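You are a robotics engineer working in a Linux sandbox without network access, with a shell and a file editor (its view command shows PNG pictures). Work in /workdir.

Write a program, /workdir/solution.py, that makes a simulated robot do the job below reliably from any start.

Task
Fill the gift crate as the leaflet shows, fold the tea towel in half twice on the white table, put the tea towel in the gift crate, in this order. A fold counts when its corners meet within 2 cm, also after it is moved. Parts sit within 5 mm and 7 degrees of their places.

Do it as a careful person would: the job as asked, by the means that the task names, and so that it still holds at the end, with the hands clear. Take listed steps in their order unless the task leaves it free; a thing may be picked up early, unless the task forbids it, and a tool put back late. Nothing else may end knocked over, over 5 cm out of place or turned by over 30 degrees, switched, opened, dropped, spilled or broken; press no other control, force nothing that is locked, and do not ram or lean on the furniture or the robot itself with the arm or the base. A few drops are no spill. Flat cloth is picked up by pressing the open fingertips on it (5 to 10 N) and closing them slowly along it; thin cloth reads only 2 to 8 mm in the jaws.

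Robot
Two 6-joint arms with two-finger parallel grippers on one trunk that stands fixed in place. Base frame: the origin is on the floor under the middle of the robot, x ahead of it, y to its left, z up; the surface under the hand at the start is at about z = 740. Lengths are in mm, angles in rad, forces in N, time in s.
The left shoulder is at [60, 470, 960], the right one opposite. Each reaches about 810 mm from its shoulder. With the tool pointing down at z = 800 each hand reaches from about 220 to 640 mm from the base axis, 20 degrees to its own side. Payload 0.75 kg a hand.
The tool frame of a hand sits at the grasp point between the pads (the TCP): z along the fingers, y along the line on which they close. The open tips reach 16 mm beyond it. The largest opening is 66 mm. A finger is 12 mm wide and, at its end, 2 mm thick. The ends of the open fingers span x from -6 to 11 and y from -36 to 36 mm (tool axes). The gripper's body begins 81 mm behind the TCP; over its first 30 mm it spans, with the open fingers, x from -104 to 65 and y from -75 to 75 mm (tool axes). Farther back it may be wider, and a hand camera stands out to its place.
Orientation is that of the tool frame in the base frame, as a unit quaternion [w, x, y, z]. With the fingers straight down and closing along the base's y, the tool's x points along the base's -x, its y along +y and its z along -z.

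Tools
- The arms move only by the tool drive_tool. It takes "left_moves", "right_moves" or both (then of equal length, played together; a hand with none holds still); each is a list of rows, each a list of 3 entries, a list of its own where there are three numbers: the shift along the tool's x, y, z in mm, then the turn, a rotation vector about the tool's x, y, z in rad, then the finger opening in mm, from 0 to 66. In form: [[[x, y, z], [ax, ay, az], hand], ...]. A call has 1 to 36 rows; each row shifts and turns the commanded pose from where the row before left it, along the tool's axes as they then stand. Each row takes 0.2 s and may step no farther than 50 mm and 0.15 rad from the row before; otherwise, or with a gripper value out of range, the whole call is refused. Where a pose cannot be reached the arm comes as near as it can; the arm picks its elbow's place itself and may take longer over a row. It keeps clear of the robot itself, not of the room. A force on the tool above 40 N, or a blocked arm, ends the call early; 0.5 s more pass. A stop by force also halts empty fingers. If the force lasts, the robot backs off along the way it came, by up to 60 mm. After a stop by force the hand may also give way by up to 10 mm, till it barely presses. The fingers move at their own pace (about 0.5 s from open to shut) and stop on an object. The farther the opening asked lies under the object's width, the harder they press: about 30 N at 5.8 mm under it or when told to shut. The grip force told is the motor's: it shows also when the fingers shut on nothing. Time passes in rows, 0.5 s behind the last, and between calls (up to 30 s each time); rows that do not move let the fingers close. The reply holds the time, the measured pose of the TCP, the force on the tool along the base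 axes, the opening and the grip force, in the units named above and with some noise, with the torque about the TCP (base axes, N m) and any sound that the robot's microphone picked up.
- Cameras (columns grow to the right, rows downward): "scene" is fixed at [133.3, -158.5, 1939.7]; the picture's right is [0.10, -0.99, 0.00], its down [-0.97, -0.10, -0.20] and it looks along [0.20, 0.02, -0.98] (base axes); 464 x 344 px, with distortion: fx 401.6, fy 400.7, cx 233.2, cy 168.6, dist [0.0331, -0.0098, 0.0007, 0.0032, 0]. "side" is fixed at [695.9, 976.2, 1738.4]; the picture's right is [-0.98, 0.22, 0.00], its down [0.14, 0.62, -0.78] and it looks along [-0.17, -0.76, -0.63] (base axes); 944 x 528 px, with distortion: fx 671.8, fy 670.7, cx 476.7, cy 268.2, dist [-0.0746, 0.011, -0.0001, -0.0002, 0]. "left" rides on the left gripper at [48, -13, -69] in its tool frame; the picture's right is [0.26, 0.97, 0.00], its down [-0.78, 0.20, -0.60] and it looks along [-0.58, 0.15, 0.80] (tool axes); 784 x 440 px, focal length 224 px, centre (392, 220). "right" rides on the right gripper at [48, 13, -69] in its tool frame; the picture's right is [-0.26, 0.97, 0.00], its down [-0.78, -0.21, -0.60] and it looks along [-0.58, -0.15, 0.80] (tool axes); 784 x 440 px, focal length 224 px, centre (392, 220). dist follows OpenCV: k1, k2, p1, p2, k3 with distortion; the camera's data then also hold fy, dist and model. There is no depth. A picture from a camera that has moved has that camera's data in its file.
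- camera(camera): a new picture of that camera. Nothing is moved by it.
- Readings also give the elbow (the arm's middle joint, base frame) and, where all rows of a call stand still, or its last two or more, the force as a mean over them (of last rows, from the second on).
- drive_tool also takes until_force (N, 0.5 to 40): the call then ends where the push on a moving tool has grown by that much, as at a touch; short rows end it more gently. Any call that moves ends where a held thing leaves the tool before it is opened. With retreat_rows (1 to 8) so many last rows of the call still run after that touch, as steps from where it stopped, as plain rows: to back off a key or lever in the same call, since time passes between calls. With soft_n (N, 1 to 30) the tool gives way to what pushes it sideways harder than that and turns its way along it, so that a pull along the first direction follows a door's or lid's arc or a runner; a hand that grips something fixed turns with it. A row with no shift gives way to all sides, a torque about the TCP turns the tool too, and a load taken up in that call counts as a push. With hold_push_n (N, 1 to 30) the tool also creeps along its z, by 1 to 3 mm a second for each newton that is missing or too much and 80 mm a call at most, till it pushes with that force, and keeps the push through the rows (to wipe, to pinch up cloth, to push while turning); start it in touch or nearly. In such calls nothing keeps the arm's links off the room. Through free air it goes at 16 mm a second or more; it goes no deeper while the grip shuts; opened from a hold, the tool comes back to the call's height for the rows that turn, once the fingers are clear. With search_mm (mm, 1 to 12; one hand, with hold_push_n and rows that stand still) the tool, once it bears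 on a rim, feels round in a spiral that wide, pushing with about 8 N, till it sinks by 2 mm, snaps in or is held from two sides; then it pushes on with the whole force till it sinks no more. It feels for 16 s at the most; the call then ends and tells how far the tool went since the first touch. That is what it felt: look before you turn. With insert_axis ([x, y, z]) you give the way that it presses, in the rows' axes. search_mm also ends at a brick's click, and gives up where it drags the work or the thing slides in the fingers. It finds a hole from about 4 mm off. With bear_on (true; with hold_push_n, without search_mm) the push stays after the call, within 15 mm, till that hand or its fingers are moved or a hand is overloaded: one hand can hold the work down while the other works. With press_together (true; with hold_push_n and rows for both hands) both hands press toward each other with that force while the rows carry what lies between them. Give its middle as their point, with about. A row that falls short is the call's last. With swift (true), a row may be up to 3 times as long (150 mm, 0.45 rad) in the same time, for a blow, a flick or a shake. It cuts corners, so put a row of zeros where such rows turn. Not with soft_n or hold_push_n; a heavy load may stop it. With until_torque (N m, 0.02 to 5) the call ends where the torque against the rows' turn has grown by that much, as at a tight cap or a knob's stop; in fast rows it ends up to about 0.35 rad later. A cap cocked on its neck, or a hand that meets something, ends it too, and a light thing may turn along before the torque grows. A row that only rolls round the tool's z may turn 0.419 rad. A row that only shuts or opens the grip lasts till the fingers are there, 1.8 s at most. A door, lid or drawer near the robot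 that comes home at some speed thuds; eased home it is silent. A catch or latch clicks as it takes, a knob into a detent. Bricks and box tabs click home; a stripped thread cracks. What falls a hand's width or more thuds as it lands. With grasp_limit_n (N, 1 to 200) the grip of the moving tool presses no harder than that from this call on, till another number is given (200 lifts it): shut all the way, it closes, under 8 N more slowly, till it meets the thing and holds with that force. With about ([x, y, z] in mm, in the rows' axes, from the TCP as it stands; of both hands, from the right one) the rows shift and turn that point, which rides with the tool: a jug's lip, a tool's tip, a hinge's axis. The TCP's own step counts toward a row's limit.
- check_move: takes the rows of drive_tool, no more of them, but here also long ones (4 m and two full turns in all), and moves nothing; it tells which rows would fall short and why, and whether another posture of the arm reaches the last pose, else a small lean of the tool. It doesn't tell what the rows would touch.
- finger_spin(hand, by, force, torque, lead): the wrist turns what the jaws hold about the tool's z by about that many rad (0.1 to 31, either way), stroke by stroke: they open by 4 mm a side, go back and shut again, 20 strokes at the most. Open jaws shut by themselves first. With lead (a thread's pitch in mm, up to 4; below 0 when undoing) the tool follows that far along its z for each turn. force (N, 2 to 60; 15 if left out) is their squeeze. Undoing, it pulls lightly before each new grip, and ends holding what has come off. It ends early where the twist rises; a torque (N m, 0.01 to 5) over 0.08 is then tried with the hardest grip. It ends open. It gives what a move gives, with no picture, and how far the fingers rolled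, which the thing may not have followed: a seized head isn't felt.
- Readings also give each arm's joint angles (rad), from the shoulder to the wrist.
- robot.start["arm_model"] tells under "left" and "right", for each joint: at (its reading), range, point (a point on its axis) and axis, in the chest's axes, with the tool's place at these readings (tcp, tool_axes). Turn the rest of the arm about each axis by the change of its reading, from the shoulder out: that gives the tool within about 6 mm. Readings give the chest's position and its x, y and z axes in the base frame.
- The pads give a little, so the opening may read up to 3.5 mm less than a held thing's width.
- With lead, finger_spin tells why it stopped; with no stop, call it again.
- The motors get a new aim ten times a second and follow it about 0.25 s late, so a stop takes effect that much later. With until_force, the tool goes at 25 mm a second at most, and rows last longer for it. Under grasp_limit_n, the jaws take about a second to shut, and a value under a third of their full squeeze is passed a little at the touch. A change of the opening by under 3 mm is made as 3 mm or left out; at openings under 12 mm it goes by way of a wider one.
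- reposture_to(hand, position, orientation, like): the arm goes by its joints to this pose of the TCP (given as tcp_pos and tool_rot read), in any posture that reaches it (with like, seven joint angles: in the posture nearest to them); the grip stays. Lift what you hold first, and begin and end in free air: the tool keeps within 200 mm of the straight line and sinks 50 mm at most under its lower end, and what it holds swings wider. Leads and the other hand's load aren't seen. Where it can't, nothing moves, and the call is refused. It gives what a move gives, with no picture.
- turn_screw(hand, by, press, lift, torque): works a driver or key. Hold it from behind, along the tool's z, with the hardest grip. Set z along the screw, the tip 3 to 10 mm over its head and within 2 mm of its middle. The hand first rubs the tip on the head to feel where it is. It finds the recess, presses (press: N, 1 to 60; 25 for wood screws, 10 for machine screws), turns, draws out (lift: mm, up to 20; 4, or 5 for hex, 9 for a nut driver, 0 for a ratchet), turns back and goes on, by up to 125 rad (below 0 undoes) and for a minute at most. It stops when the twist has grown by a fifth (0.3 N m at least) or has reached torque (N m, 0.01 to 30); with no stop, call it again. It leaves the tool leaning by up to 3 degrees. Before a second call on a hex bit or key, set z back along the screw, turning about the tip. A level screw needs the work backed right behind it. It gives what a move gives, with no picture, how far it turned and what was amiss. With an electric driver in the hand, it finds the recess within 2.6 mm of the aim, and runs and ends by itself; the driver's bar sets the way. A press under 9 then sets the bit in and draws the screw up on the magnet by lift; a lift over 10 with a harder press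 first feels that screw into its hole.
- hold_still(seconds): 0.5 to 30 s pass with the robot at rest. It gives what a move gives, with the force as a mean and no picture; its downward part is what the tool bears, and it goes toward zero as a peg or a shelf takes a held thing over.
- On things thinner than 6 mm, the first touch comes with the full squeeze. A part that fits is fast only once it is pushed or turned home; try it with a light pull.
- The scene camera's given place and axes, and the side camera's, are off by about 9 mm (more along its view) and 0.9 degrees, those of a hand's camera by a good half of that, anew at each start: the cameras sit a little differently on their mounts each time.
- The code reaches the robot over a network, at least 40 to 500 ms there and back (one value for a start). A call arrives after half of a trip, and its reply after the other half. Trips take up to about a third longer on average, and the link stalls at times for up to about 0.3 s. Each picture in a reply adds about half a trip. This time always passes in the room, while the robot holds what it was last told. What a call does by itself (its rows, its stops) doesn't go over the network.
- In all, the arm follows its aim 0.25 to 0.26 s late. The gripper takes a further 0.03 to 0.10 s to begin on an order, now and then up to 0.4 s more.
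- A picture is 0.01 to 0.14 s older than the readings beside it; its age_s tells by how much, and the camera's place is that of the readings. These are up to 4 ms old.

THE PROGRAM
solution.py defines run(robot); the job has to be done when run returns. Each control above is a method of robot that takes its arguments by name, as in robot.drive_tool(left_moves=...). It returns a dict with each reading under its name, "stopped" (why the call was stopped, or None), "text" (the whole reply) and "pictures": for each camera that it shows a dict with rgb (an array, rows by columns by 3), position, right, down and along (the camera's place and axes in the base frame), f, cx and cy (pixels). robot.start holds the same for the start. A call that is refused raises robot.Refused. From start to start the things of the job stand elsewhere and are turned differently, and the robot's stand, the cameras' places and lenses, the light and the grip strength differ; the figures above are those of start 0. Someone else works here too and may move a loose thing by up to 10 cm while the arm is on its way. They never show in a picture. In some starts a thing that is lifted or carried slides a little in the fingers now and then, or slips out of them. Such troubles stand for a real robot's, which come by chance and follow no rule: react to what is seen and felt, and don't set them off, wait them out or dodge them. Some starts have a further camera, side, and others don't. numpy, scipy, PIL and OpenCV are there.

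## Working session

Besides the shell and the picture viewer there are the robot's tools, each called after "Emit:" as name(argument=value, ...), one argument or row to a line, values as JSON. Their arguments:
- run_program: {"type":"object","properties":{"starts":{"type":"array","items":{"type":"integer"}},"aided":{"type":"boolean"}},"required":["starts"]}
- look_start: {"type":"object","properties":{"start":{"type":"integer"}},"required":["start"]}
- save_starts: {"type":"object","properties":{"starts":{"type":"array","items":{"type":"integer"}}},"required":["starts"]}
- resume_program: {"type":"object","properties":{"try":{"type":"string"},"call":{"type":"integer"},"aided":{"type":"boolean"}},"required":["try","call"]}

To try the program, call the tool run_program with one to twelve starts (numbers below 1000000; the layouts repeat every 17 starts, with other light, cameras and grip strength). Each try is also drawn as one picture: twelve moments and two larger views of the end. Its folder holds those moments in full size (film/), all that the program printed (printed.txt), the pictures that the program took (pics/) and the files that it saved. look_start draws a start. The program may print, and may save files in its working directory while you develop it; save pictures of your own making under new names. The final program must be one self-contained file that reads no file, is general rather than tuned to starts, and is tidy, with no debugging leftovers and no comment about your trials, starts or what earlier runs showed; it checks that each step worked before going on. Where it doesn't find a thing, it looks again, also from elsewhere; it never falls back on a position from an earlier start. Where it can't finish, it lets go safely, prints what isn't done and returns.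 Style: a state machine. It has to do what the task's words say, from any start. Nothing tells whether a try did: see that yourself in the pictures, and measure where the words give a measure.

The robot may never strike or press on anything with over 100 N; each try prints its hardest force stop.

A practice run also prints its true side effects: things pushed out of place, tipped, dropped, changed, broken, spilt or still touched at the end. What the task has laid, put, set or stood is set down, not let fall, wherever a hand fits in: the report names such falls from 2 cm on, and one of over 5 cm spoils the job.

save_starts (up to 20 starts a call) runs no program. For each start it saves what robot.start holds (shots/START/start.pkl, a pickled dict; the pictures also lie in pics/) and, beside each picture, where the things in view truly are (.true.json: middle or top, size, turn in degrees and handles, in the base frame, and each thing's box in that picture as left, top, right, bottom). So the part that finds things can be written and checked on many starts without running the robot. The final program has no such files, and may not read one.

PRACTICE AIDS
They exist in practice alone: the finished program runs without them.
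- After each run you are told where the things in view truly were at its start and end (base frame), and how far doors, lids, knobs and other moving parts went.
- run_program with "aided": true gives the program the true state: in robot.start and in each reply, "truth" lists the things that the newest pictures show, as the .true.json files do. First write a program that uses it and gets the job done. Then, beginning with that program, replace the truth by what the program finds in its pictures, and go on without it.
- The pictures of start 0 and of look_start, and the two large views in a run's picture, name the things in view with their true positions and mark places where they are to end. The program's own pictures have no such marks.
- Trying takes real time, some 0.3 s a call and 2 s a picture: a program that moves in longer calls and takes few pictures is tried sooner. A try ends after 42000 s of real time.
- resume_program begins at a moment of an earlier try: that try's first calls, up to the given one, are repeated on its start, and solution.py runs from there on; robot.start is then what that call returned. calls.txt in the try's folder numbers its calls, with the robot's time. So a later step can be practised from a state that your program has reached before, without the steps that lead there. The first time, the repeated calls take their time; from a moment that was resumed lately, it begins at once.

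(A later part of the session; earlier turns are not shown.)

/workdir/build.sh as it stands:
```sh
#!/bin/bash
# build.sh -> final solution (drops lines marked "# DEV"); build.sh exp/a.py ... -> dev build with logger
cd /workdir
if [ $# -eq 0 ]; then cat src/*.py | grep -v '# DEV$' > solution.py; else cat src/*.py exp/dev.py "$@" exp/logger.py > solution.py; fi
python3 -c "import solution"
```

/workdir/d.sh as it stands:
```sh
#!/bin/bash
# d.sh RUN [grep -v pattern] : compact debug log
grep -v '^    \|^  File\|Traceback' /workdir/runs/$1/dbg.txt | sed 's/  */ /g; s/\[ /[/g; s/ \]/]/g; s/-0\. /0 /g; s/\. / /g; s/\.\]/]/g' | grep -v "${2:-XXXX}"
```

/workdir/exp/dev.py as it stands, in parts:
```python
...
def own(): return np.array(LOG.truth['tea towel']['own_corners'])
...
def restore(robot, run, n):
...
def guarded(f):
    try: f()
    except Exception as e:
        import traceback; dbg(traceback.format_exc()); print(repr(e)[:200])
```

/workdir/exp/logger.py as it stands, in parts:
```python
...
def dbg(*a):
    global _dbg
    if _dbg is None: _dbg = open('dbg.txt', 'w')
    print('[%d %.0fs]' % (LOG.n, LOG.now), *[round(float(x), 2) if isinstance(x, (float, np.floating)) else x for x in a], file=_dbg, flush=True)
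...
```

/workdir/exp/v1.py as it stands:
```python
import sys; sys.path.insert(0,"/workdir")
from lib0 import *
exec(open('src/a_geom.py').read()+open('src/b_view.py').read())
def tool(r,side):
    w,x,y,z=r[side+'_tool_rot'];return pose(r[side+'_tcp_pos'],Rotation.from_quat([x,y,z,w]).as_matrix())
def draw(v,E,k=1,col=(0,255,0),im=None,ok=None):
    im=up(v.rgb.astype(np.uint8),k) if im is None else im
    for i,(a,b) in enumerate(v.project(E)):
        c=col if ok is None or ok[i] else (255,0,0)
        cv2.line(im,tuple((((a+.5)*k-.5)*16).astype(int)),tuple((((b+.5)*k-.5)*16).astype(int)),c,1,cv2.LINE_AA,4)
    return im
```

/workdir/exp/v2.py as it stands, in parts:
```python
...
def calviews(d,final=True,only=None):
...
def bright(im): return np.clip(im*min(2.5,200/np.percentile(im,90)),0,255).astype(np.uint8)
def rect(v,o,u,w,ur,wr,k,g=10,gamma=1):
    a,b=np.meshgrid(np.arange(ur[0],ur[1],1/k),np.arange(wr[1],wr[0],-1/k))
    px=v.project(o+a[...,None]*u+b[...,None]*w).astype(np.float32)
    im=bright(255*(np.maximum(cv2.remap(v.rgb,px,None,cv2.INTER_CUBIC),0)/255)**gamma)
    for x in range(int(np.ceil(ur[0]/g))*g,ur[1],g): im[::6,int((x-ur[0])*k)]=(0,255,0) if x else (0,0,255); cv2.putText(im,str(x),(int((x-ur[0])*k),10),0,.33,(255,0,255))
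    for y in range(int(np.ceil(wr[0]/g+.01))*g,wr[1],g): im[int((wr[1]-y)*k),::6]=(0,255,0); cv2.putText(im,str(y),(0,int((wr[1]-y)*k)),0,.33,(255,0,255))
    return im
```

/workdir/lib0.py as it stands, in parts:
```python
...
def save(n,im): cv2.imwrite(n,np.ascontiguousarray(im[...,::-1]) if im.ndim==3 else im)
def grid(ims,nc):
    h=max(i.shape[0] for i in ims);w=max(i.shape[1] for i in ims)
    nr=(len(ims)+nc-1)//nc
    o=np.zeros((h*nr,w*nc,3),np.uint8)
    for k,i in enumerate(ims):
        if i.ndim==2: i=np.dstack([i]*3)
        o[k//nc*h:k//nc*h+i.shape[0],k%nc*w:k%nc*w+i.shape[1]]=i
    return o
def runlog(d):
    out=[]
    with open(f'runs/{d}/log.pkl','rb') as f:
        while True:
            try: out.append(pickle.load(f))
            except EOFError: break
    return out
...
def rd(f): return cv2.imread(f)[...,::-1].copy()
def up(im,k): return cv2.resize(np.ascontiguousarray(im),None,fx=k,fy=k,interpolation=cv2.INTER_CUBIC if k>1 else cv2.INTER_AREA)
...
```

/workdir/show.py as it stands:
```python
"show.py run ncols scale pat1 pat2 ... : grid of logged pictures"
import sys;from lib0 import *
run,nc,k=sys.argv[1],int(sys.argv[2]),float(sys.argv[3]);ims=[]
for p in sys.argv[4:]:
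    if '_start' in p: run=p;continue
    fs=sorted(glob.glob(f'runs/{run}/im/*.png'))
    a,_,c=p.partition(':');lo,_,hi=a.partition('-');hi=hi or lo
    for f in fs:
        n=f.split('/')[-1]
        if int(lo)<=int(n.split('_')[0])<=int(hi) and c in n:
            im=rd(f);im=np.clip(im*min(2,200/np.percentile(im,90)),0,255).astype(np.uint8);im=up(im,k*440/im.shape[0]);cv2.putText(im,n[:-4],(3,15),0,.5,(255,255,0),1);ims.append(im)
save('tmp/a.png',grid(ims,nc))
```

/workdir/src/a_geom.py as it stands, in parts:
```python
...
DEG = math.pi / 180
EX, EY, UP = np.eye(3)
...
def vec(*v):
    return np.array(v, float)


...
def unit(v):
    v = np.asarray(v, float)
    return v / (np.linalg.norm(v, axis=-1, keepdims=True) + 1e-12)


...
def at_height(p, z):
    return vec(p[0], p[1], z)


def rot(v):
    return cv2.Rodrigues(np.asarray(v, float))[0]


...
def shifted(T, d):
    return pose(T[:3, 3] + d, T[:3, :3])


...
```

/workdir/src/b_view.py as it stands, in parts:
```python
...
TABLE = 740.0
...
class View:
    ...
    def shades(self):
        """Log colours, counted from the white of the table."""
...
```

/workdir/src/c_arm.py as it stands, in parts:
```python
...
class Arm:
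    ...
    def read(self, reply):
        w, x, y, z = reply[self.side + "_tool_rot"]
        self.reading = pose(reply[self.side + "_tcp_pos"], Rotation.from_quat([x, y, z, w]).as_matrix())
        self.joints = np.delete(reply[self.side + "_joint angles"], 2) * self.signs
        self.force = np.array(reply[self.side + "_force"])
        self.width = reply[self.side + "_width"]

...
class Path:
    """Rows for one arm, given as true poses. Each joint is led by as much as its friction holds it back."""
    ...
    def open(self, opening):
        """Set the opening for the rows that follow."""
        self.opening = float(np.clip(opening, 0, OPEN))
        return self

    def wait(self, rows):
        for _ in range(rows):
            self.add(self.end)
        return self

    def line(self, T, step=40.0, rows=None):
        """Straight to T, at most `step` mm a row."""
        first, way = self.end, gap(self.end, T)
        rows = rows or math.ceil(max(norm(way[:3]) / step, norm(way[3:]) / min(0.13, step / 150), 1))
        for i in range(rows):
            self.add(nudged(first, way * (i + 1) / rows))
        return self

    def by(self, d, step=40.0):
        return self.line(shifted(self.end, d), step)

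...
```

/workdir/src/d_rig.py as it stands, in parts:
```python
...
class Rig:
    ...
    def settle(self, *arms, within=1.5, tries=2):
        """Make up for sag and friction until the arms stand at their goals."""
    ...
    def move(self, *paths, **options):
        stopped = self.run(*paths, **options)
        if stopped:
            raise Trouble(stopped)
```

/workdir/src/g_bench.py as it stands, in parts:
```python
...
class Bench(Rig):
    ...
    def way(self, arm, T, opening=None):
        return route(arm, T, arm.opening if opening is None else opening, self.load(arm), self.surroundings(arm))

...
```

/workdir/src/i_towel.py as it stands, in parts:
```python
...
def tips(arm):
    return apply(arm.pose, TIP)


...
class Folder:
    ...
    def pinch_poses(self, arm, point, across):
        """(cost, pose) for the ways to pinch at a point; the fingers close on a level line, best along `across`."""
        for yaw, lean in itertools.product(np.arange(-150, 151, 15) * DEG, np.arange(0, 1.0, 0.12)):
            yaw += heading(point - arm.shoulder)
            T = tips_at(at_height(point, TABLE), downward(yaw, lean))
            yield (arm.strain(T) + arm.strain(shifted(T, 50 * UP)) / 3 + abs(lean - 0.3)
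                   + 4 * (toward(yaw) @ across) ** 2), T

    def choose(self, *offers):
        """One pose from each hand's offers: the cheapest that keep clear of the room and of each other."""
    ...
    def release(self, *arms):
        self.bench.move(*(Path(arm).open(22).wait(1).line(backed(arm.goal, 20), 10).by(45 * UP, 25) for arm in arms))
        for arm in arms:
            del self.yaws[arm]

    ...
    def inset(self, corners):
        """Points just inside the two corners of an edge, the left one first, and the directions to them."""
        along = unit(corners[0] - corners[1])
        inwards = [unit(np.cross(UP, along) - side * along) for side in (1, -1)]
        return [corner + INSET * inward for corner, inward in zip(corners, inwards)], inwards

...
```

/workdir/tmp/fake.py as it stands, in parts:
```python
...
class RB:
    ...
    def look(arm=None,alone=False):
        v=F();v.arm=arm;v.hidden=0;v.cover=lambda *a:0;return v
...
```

```bash
cd /workdir && for s in 19 20 25 27 30; do echo == $s; ./d.sh 011_start$s 'rec \| off ' | grep 'TROUBLE\|thread\|verify [ds]' | cut -c1-130; done
```

```text
== 19
[65 100s] thread [-2.2 -1.3 19.9 -0.8 5 -1.2] [-0.2 -0.1 -0.7 0 0.1 0.1] [-6 -3.7 1.7] [-0.4 0 26 0 1]
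[65 100s] TROUBLE PLACE one end has missed its slot
[87 131s] thread [3.7 2.5 30.2 0.1 0.2 -0.2] [2.1 -1.5 4.7 -0.3 -0.5 -0.1] [-5.5 -2.7 4.3] [0.5 3.1 32 0 0]
[97 147s] verify divider left 48 0.79 [-0.3 4.6 -3.6 7.8 -1 -0.5] true [0.6 0.1 0 0 0]
[97 147s] verify divider right 70 0.51 [2.7 9.3 -8.5 6.9 -0.5 0.1] true [0.6 0.1 0 0 0]
[250 340s] verify spoon left 14 0.7 [-1.5 1.7 -0.1 0.6 0.8 0.2] true [-0.1 0.8 0.1 -1 1]
[250 340s] verify spoon right 29 0.73 [-1 1 -1.7 0.8 0.8 2.5] true [-0.1 0.8 0.1 -1 1]
[294 391s] verify dipper left 38 0.65 [-1.5 0.4 -1 0 2.8 0.2] true [0 -2.2 0.5 -14 4]
[294 391s] verify dipper right 21 0.71 [-6.3 -1.3 0 1.9 3.1 0.1] true [0 -2.2 0.5 -14 4]
[304 414s] TROUBLE LIFT_TOWEL the fingers did not catch it
== 20
[63 85s] thread [0.1 -0.2 23.6 -3.7 0.8 0.1] [1.4 -0.4 -1.2 0.3 0.2 -0] [8.4 1.9 -0.2] [0.2 1 23 0 3]
[71 94s] verify divider left 54 0.76 [-2.4 3.8 -1.8 4.4 0.3 0.4] true [-0.8 -1 0 0 0]
[71 94s] verify divider right 73 0.67 [-0.9 -2.1 -0.4 -0.6 0 -0] true [-0.8 -1 0 0 0]
[221 267s] verify spoon left 16 0.98 [0.3 0.5 0.7 0.5 -1.1 -0.2] true [-0.5 0.4 0.1 1 0]
[221 267s] verify spoon right 29 0.76 [0.4 0 -1.4 0 -0.6 3.2] true [-0.5 0.4 0.1 1 0]
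[268 324s] verify dipper left 8 0.82 [1.1 0.4 -0.8 -0.2 -0.5 -0] true [1 1.4 0.5 36 4]
[268 324s] verify dipper right 37 0.53 [0.1 0 -2.1 -1.1 0.4 -0.3] true [1 1.4 0.5 36 4]
[327 429s] TROUBLE FIRST_FOLD the fingers did not catch it
== 25
[63 100s] thread [-0.2 -0.6 25.4 -0.2 0.2 0.5] [1 1.4 -0.3 0 -0.1 0.2] [5.2 1.3 0.4] [1 -0.3 27 0 2]
[69 108s] verify divider left 66 0.69 [0.3 7 -4 8.8 -0.5 -0.6] true [-1 -0.7 0 0 0]
[69 108s] verify divider right 65 0.46 [-0.3 7.1 -3.7 9.6 -0.2 -0.3] true [-1 -0.7 0 0 0]
[229 316s] verify spoon left 15 0.98 [0 0.4 -0.2 -0.1 0.1 1.4] true [-1.5 0.6 0.1 0 0]
[229 316s] verify spoon right 29 0.69 [0.8 1.7 -0.2 0.8 -0.7 3] true [-1.5 0.6 0.1 0 0]
[280 404s] verify dipper left 35 0.39 [0.3 -5.7 10.8 -3.6 0.6 0] true [-0.6 -8.7 -0.5 -62 9]
[280 404s] verify dipper right 21 0.33 [-0.8 -6.6 11.4 -3.9 -0.1 -0.2] true [-0.6 -8.7 -0.5 -62 9]
[290 428s] TROUBLE LIFT_TOWEL the fingers did not catch it
== 27
[61 118s] thread [2.9 -1.8 25.3 -0.4 -1.2 -0.5] [1.3 3.1 1.8 0.4 -0.3 -0.2] [3.7 2.9 -0.4] [0.1 0.3 28 0 1]
[67 128s] verify divider left 54 0.46 [1.7 2.3 -5.7 -1 -0.3 0.1] true [1.1 -0.6 0 0 0]
[67 128s] verify divider right 69 0.24 [0.3 -0.4 -9 1.6 -0.1 -0] true [1.1 -0.6 0 0 0]
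[179 313s] TROUBLE PICK it is not where it was
== 30
[64 94s] thread [-1.4 -1.2 23.1 0.8 0.6 0.1] [1.5 0.6 -0.8 -0.1 -0.2 0.3] [4.1 1 0.6] [0.2 1 24 0 2]
[70 101s] verify divider left 74 0.77 [0.8 4.9 -4.2 9 -0.8 -0.7] true [0.2 0 0 0 0]
[70 101s] verify divider right 69 0.35 [1.4 6.4 -5.8 7.7 -0.6 -0.5] true [0.2 0 0 0 0]
[222 296s] verify spoon left 8 0.58 [-2.1 1.3 0 1.3 1.6 0.2] true [0.5 0.4 0.1 -1 1]
[222 296s] verify spoon right 30 0.66 [-2.4 1.1 -0.4 0.5 2.2 1.6] true [0.5 0.4 0.1 -1 1]
[268 353s] verify dipper left 28 0.56 [-3.8 -1.9 -0.8 0.3 4.2 0] true [0 -1.6 0.5 -61 3]
[268 353s] verify dipper right 21 0.67 [-7 -1.8 0.7 1.2 4.4 -0.3] true [0 -1.6 0.5 -61 3]
[277 375s] TROUBLE LIFT_TOWEL stopped in row 3 (left hand): the held thing left the tool; the commanded pose is now the measured o
```

```bash
cd /workdir && python3 show.py 011_start20 3 0.62 272 278 281 286 292 301 308 317-318 326-327 011_start19 298 304 011_start25 284 290
```

```text
(no output)
```

View /workdir/tmp/a.png

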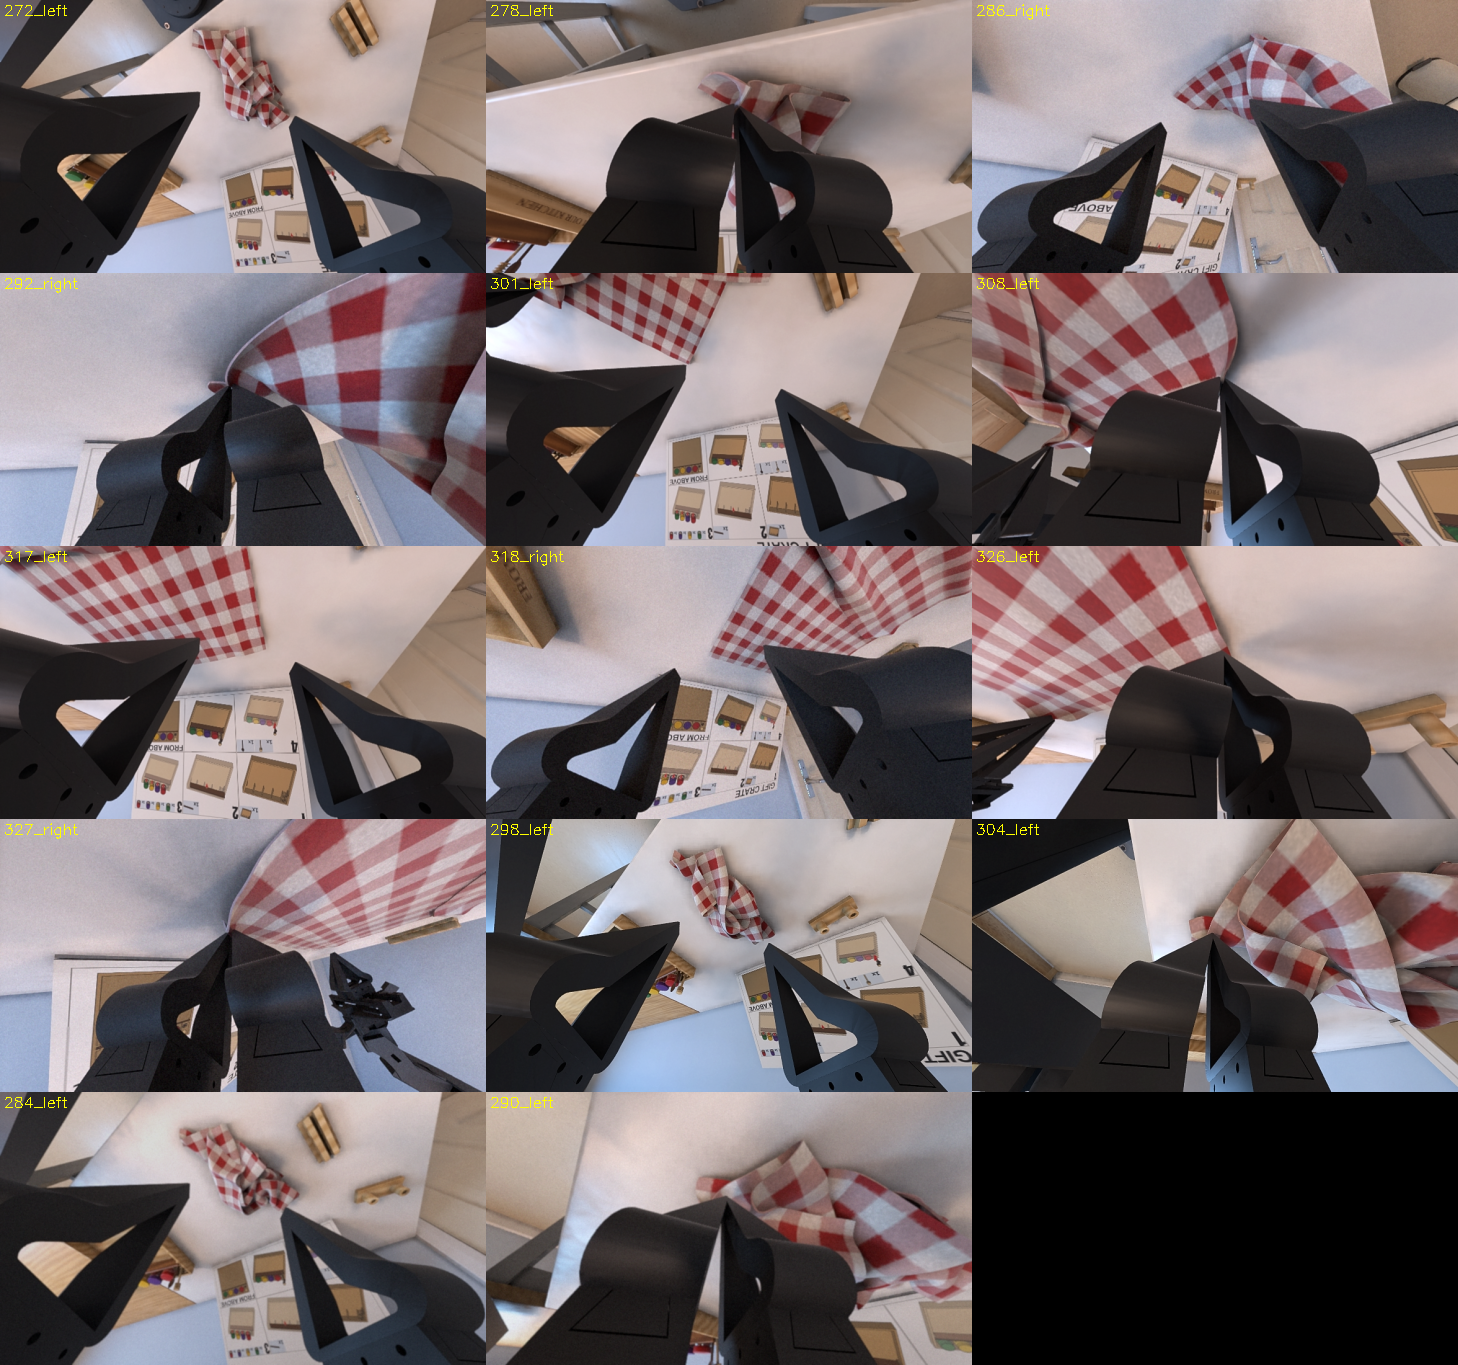

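```bash
cd /workdir && cat exp/e5.py exp/e6.py | cut -c1-220; python3 - <<'EOF'
from lib0 import *
for n,name,kw,r,t in runlog('011_start20'):
    if 320<=n<=325: print(n,name,r['time_s'],round(t),[ (k,len(v)) for k,v in kw.items() if k.endswith('moves')], r.get('left_tcp_pos'),r.get('left_force'),r.get('left_width'),r.get('left_grasp_force'))
a=rd('runs/011_start20/im/292_right.png')[110:260,290:470];b=rd('runs/011_start20/im/308_left.png')[90:240,310:490];c=rd('runs/011_start20/im/327_right.png')[100:250,290:470]
save('tmp/a.png',grid([up(np.clip(255*(x/200.)**.6,0,255).astype(np.uint8),2.6) for x in (a,b,c)],3))
EOF
```

```text
def run(robot):
    bench = Bench(robot); P = Packer(bench)
    try:
        P.survey()
        for part in bench.parts:
            if part.model in JARS.values() and P.choose_pick(part)[0] is bench.left: continue
            P.pick(part)
            if part.arm is bench.left: P.hand_over(part)
            P.place(part); P.verify(part)
    except Exception as e:
        import traceback; dbg(traceback.format_exc()); print(repr(e)[:200])
        bench.look(bench.left); bench.look(bench.right)

def run(robot):
    rig = Rig(robot); out = []
    def jm(Q, ds):
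        ps = []
        for a, q in zip(rig.arms, Q):
            p = Path(a); p.rows = [(a.links(q + d)[2], 66.0) for d in ds]; ps.append(p)
        rig.run(*ps)
        lag = [1000 * (q + ds[-1] - a.joints) for a, q in zip(rig.arms, Q)]
        lag2 = [1000 * (q + ds[-1] - a.solve(a.reading)) for a, q in zip(rig.arms, Q)]
        out.append((Q, ds[-1], lag, [a.force for a in rig.arms]))
        dbg(ds[-1] * 1000, lag[0].round(1), lag[1].round(1), abs(lag2[1] - lag[1]).max(), rig.right.force)
    for k, (r, z, lean, yaw) in enumerate(((400, 950, 0.2, 0), (250, 950, 0, 1), (660, 1000, 0.7, 0), (500, 900, 0.6, 1.2))):
        Ts = [pose(at_height(a.shoulder + toward(0.35 * a.outward) * r, z), downward(0.35 * a.outward + yaw, lean)) for a in rig.arms]
        rig.run(*[Path(a).swing(T) for a, T in zip(rig.arms, Ts)])
        Q = [a.solve(a.command) for a in rig.arms]; dbg('pose', r, Q[1])
        jm(Q, [.015, .03, .04, .045]); jm(Q, [.02, .01, .005, 0])
        if k == 0:
            jm(Q, [0]); jm(Q, [0] * 10); jm(Q, [-.002]); jm(Q, [-.004])
            for d in (.004, .012, .016, .02, .024): jm(Q, [d])
            jm(Q, [0, -.03, -.06]); jm(Q, [-.03, 0, .03]); jm(Q, [-.03, .025, -.02, .016, -.013, .011, -.009, .006, 0])
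    _pk.dump(out, open('fr.pkl', 'wb'))
320 drive_tool 409.9 1218 [('left_moves', 4)] [546.3, 271.5, 805.8] [-5.0, 1.8, 1.4] 26.0 0.1
321 drive_tool 411.3 1220 [('right_moves', 4)] [547.0, 271.2, 805.9] [-3.8, 1.3, 0.6] 26.0 0.0
322 drive_tool 412.6 1222 [('left_moves', 3), ('right_moves', 3)] [548.2, 270.9, 766.1] [0.8, -0.6, 1.6] 26.0 0.0
323 drive_tool 413.4 1224 [('left_moves', 1), ('right_moves', 1)] [547.7, 269.3, 763.9] [5.1, -2.1, -2.8] 26.0 0.1
324 drive_tool 427.4 1274 [('left_moves', 11), ('right_moves', 11)] [555.5, 263.6, 759.4] [-3.2, -0.2, 8.6] 1.8 0.0
325 drive_tool 429.1 1281 [('left_moves', 3), ('right_moves', 3)] [547.0, 267.9, 772.1] [3.8, -1.4, -4.5] 0.0 25.8
```

View /workdir/tmp/a.png

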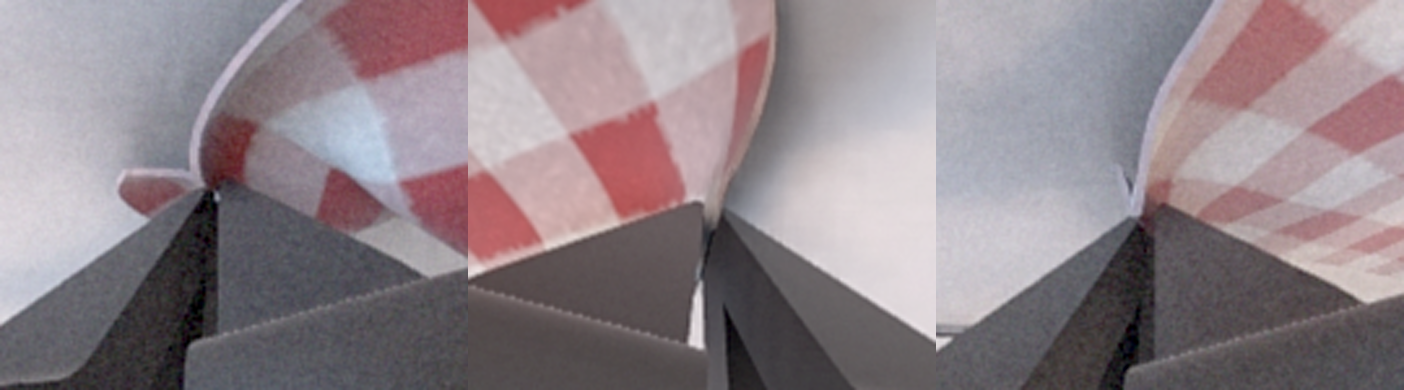

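```bash
cd /workdir
cat > exp/p1.py <<'EOF'

def trial(job, opening, inset, turn, steps, press, drop, limit=None):
    b, f = job.bench, job.folder
    o = own(); cs = [o[2], o[3]]
    inw = f.inset([at_height(c, TABLE) for c in cs])[1]
    pts = [at_height(c, TABLE) + inset * i for c, i in zip(cs, inw)]
    dirs = [rot(s * turn * UP) @ i for s, i in zip((1, -1), inw)]
    goals = dict(zip(b.arms, f.choose(*(f.pinch_poses(a, p, d) for a, p, d in zip(b.arms, pts, dirs)))))
    goals = {a: shifted(T, (2 + 8.5 * math.sin(math.acos(-T[2, 2]))) * UP) for a, T in goals.items()}
    b.move(*(b.way(a, shifted(T, 30 * UP), opening) for a, T in goals.items()))
    b.move(*(Path(a).line(shifted(T, 9 * UP), 20) for a, T in goals.items()))
    b.settle(*goals, tries=1)
    paths = [Path(a).line(T, 5).by(press * (0.6 * unit(at_height(a.shoulder - T[:3, 3], 0)) - UP), 5) for a, T in goals.items()]
    t0 = LOG.now
    for p in paths:
        for k, s in enumerate(steps): p.open(s).by((-1) ** k * 0.55 * UP)
        p.open(0).wait(1)
    b.move(*paths, **({'grasp_limit_n': limit} if limit else {}))
    res = [[round(math.acos(-goals[a][2, 2]) / DEG), a.width, (tips(a) - p).round(), a.force[2]] for a, p in zip(b.arms, pts)]
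    dt = LOG.now - t0
    ends = {a: shifted(T, 25 * i + 70 * UP) for (a, T), i in zip(goals.items(), (-EX, -EX))}
    for _ in range(3):
        if not b.run(*(Path(a).line(T, 14) for a, T in ends.items())): break
    [b.look(a) for a in b.arms]
    for r, a, c in zip(res, b.arms, own()[2:]): r += ['up', a.width, (c - tips(a)).round()]
    for _ in range(3):
        if not b.run(*(Path(a).line(shifted(T, drop * UP), 14) for a, T in goals.items())): break
    b.move(*(Path(a).open(opening).wait(1).by(20 * UP, 8).by(45 * UP, 25).open(66).wait(1) for a in b.arms))
    [b.look(a) for a in b.arms]
    dbg('TRIAL', opening, inset, turn, steps, press, drop, limit, 'dt', dt)
    for r, c, c0 in zip(res, own()[2:], cs): dbg('  R', *r, 'moved', c - c0)

def run(robot):
    def go():
        job = restore(robot, '011_start20', 315); job.bench.look()
        for v in [(30, 19, 0, [26, 22, 18, 14], 7, 3), (30, 12, 0, [26, 22, 18, 14], 7, 3), (30, 19, 0, [], 7, 12, 200), (22, 15, 0, [18, 14], 7, 3),
                  (30, 21, .78, [26, 22, 18, 14], 7, 3), (30, 21, -.78, [26, 22, 18, 14], 7, 3), (28, 22, 1.57, [23, 18, 14], 7, 3),
                  (42, 25, 0, [37, 32, 27, 22, 18, 14], 7, 3), (30, 30, 0, [26, 22, 18, 14], 7, 3), (30, 19, 0, [26, 22, 18, 14], 3, -2)]:
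            try: trial(job, *v)
            except Trouble as t: dbg('TROUBLE', v, t)
    guarded(go)
EOF
./build.sh exp/p1.py; sed -n '314,317p' runs/011_start20/calls.txt | cut -c1-100
```

```text
314 404.4 s drive_tool
315 406.4 s drive_tool
316 407.9 s drive_tool
317 408.0 s camera
```

Emit:
resume_program(
  try="011_start20",
  call=315,
  aided=true,
)

```text
start 20: the program ran to its end; ended at 580 s after 112 calls; force stops 0; side effects: none; picture: runs/012_start20/film.png
truly, at the start (base frame, mm): gift crate middle [482.0, -356.0, 760.0], turned -179.0 degrees; crate divider middle [405.0, 380.0, 767.0], turned -158.0 degrees; rhubarb sauce jar middle [506.0, -117.0, 768.0], turned 51.0 degrees; chia jam jar middle [358.0, -37.0, 768.0], turned -5.0 degrees; maple syrup jar middle [689.0, -253.0, 768.0], turned -65.0 degrees; chutney jar middle [554.0, 69.0, 768.0], turned 144.0 degrees; jam spoon middle [693.0, 426.0, 804.0], turned -64.0 degrees; syrup dipper middle [717.0, 376.0, 800.0], turned -64.0 degrees; tea towel middle [418.0, 170.0, 759.0], its own corners [[531.0, 177.0, 741.0], [452.0, 222.0, 741.0], [290.0, 106.0, 741.0], [380.0, 194.0, 776.0]], 19% lying open; white table top [580.0, 50.0, 740.0], turned 90.0 degrees; gift crate top [482.0, -325.0, 746.0], turned 1.0 degrees; slotted block middle [405.0, 380.0, 749.0], turned -68.0 degrees
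truly, at the end (base frame, mm): gift crate middle [485.0, -358.0, 760.0], turned -179.0 degrees; crate divider middle [487.0, -426.0, 767.0], turned 1.0 degrees; rhubarb sauce jar middle [555.0, -456.0, 774.0], turned 97.0 degrees; chia jam jar middle [501.0, -458.0, 774.0], turned -108.0 degrees; maple syrup jar middle [444.0, -460.0, 774.0], turned -20.0 degrees; chutney jar middle [389.0, -455.0, 774.0], turned 173.0 degrees; jam spoon middle [595.0, -443.0, 798.0], turned -178.0 degrees; syrup dipper middle [594.0, -473.0, 795.0], turned -143.0 degrees; tea towel middle [480.0, 90.0, 743.0], its own corners [[417.0, -52.0, 744.0], [482.0, 226.0, 743.0], [651.0, 227.0, 741.0], [630.0, -42.0, 741.0]], 68% lying open; white table top [580.0, 50.0, 740.0], turned 90.0 degrees; gift crate top [484.0, -328.0, 746.0], turned 1.0 degrees; gift crate leaflet middle [768.0, 121.0, 873.0], turned -90.0 degrees; spoon holder middle [706.0, 403.0, 760.0], turned -65.0 degrees; slotted block middle [405.0, 380.0, 749.0], turned -68.0 degrees
truly, parts that move: door lever turns from 0 (shut) to 40 (open) degrees: -0 at the start, -0 to -0 on the way, -0 at the end
began 17:25:22
ended 17:35:01 real 579 cpu 5 sim 579.8
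```

```bash
cd /workdir && ./d.sh 012_start20 'rec \| off \|route' | cut -c1-170
```

```text
[6 419s] STOP stopped in row 4 (left hand): the held thing left the tool; the commanded pose is now the measured one
[13 425s] TRIAL 30 19 0 [26, 22, 18, 14] 7 3 None dt 7.3
[13 425s] R 14 4.5 [0 -8 4] 10.9 up 0.0 [50 -10 -77] moved [12 -14 0]
[13 425s] R 41 2.0 [-2 4 8] 3.7 up 2.0 [1 -5 -15] moved [7 -7 0]
[24 443s] TRIAL 30 12 0 [26, 22, 18, 14] 7 3 None dt 7.4
[24 443s] R 14 0.0 [0 -6 5] 12.2 up 0.0 [52 -8 -69] moved [15 -11 0]
[24 443s] R 41 2.8 [-2 2 8] 3.0 up 2.8 [0 -1 -10] moved [4 -9 0]
[35 459s] TRIAL 30 19 0 [] 7 12 200 dt 6.6
[35 459s] R 14 1.8 [-1 -5 4] 11.0 up 1.8 [7 14 -5] moved [8 6 0]
[35 459s] R 41 2.8 [0 -2 8] 0.3 up 2.5 [4 -2 -15] moved [10 3 0]
[46 472s] TRIAL 22 15 0 [18, 14] 7 3 None dt 2.4
[46 472s] R 14 0.0 [2 -5 4] 11.7 up 0.0 [44 -3 -72] moved [9 -11 0]
[46 472s] R 41 2.0 [0 -1 7] 4.3 up 2.0 [4 -2 -15] moved [0 -8 0]
[57 485s] TRIAL 30 21 0.78 [26, 22, 18, 14] 7 3 None dt 2.6
[57 485s] R 21 2.0 [-1 -8 5] 6.7 up 2.0 [12 5 -3] moved [3 -3 3]
[57 485s] R 55 2.0 [-4 4 9] 8.2 up 2.0 [9 -10 -19] moved [2 0 3]
[68 503s] TRIAL 30 21 -0.78 [26, 22, 18, 14] 7 3 None dt 7.2
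[68 503s] R 28 2.8 [1 0 6] 6.0 up 2.5 [-3 16 -6] moved [0 4 -3]
[68 503s] R 55 2.0 [-1 0 9] 6.5 up 2.0 [15 -7 -18] moved [13 -1 -1]
[79 521s] TRIAL 28 22 1.57 [23, 18, 14] 7 3 None dt 7.0
[79 521s] R 28 2.5 [-2 -2 6] 0.8 up 2.0 [27 19 -2] moved [13 3 0]
[79 521s] R 41 2.0 [-5 3 8] -1.3 up 2.0 [10 -11 -17] moved [3 -1 1]
[90 540s] TRIAL 42 25 0 [37, 32, 27, 22, 18, 14] 7 3 None dt 7.8
[90 540s] R 21 5.5 [0 -4 5] 7.0 up 1.8 [4 0 -3] moved [4 -6 3]
[90 540s] R 41 2.0 [-3 5 7] 3.6 up 2.0 [2 -9 -14] moved [0 3 -2]
[101 558s] TRIAL 30 30 0 [26, 22, 18, 14] 7 3 None dt 7.4
[101 558s] R 21 2.5 [2 -1 5] 7.5 up 2.2 [6 -2 -7] moved [1 -19 -3]
[101 558s] R 41 2.8 [-2 4 8] 4.1 up 2.5 [15 -1 -22] moved [3 5 0]
[112 580s] TRIAL 30 19 0 [26, 22, 18, 14] 3 -2 None dt 7.2
[112 580s] R 21 1.2 [-1 -1 5] 6.1 up 0.8 [65 6 -69] moved [23 2 0]
[112 580s] R 48 2.5 [-3 2 8] 3.0 up 2.5 [13 -9 -15] moved [9 -11 -1]
```

```bash
cd /workdir && cat > tmp/t1.py <<'EOF'
exec(open('exp/v2.py').read())
V=calviews('011_start20',only=[286,301,317,318]);ims=[]
for n,k in ((286,0),(301,1),(317,2),(318,3)):
    v=V[n];c=np.array(v.truth['tea towel']['own_corners'][k]);c[2]=742
    ims.append(rect(v,c,-EY,EX,(-70,70),(-100,30),2.6,g=50))
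for n,k in ((286,0),(301,1),(317,2),(318,3)):
    v=V[n];c=np.array(v.truth['tea towel']['own_corners'][k]);c[2]=742
    s=v.shades;v.rgb=np.clip(np.dstack([s[...,0]-s[...,1]]*3)*600+60,0,255)
    ims.append(rect(v,c,-EY,EX,(-70,70),(-100,30),2.6,g=50))
save('tmp/a.png',grid(ims,4))
EOF
python3 tmp/t1.py
```

```text
(no output)
```

View /workdir/tmp/a.png

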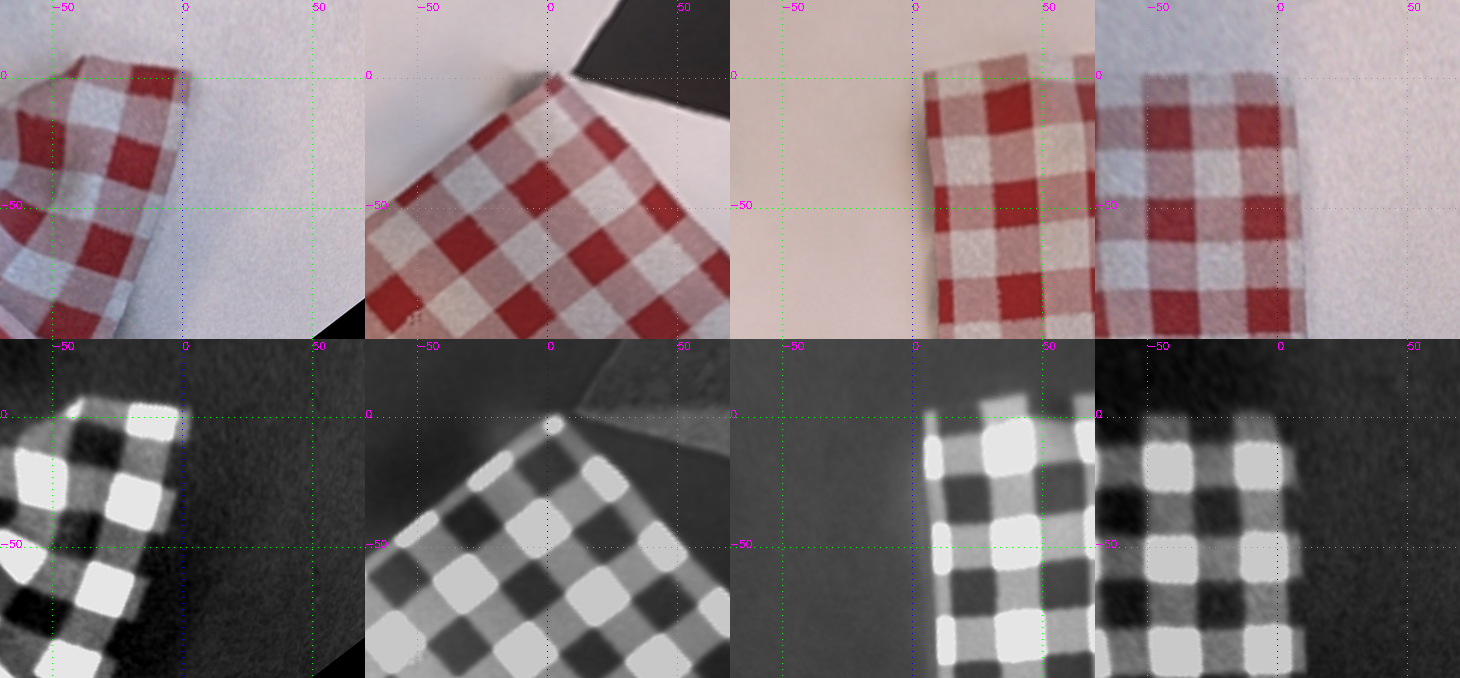

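```bash
cd /workdir
cat > tmp/t2.py <<'EOF'
exec(open('exp/v2.py').read())
ims=[]
for r,ns in (('011_start20',[282,283,302,319,318]),('011_start19',[296,298]),('011_start25',[282,284]),('011_start30',[270,272])):
    for n,v in calviews(r,only=ns).items():
        M=v.shades@vec(1,-1.8,.8)
        im=bright(v.rgb);m=im.copy();m[M>.11]=(0,255,0);m[M>.45]=(0,120,0);m[v.hidden>0]//=3
        im=np.hstack([im,m]) if v.cam!='scene' else np.hstack([im[40:300,60:400],m[40:300,60:400]]);ims.append(up(im,700/im.shape[1]))
save('tmp/a.png',grid(sorted(ims,key=lambda i:i.shape[0]),2))
EOF
python3 tmp/t2.py
```

```text
(no output)
```

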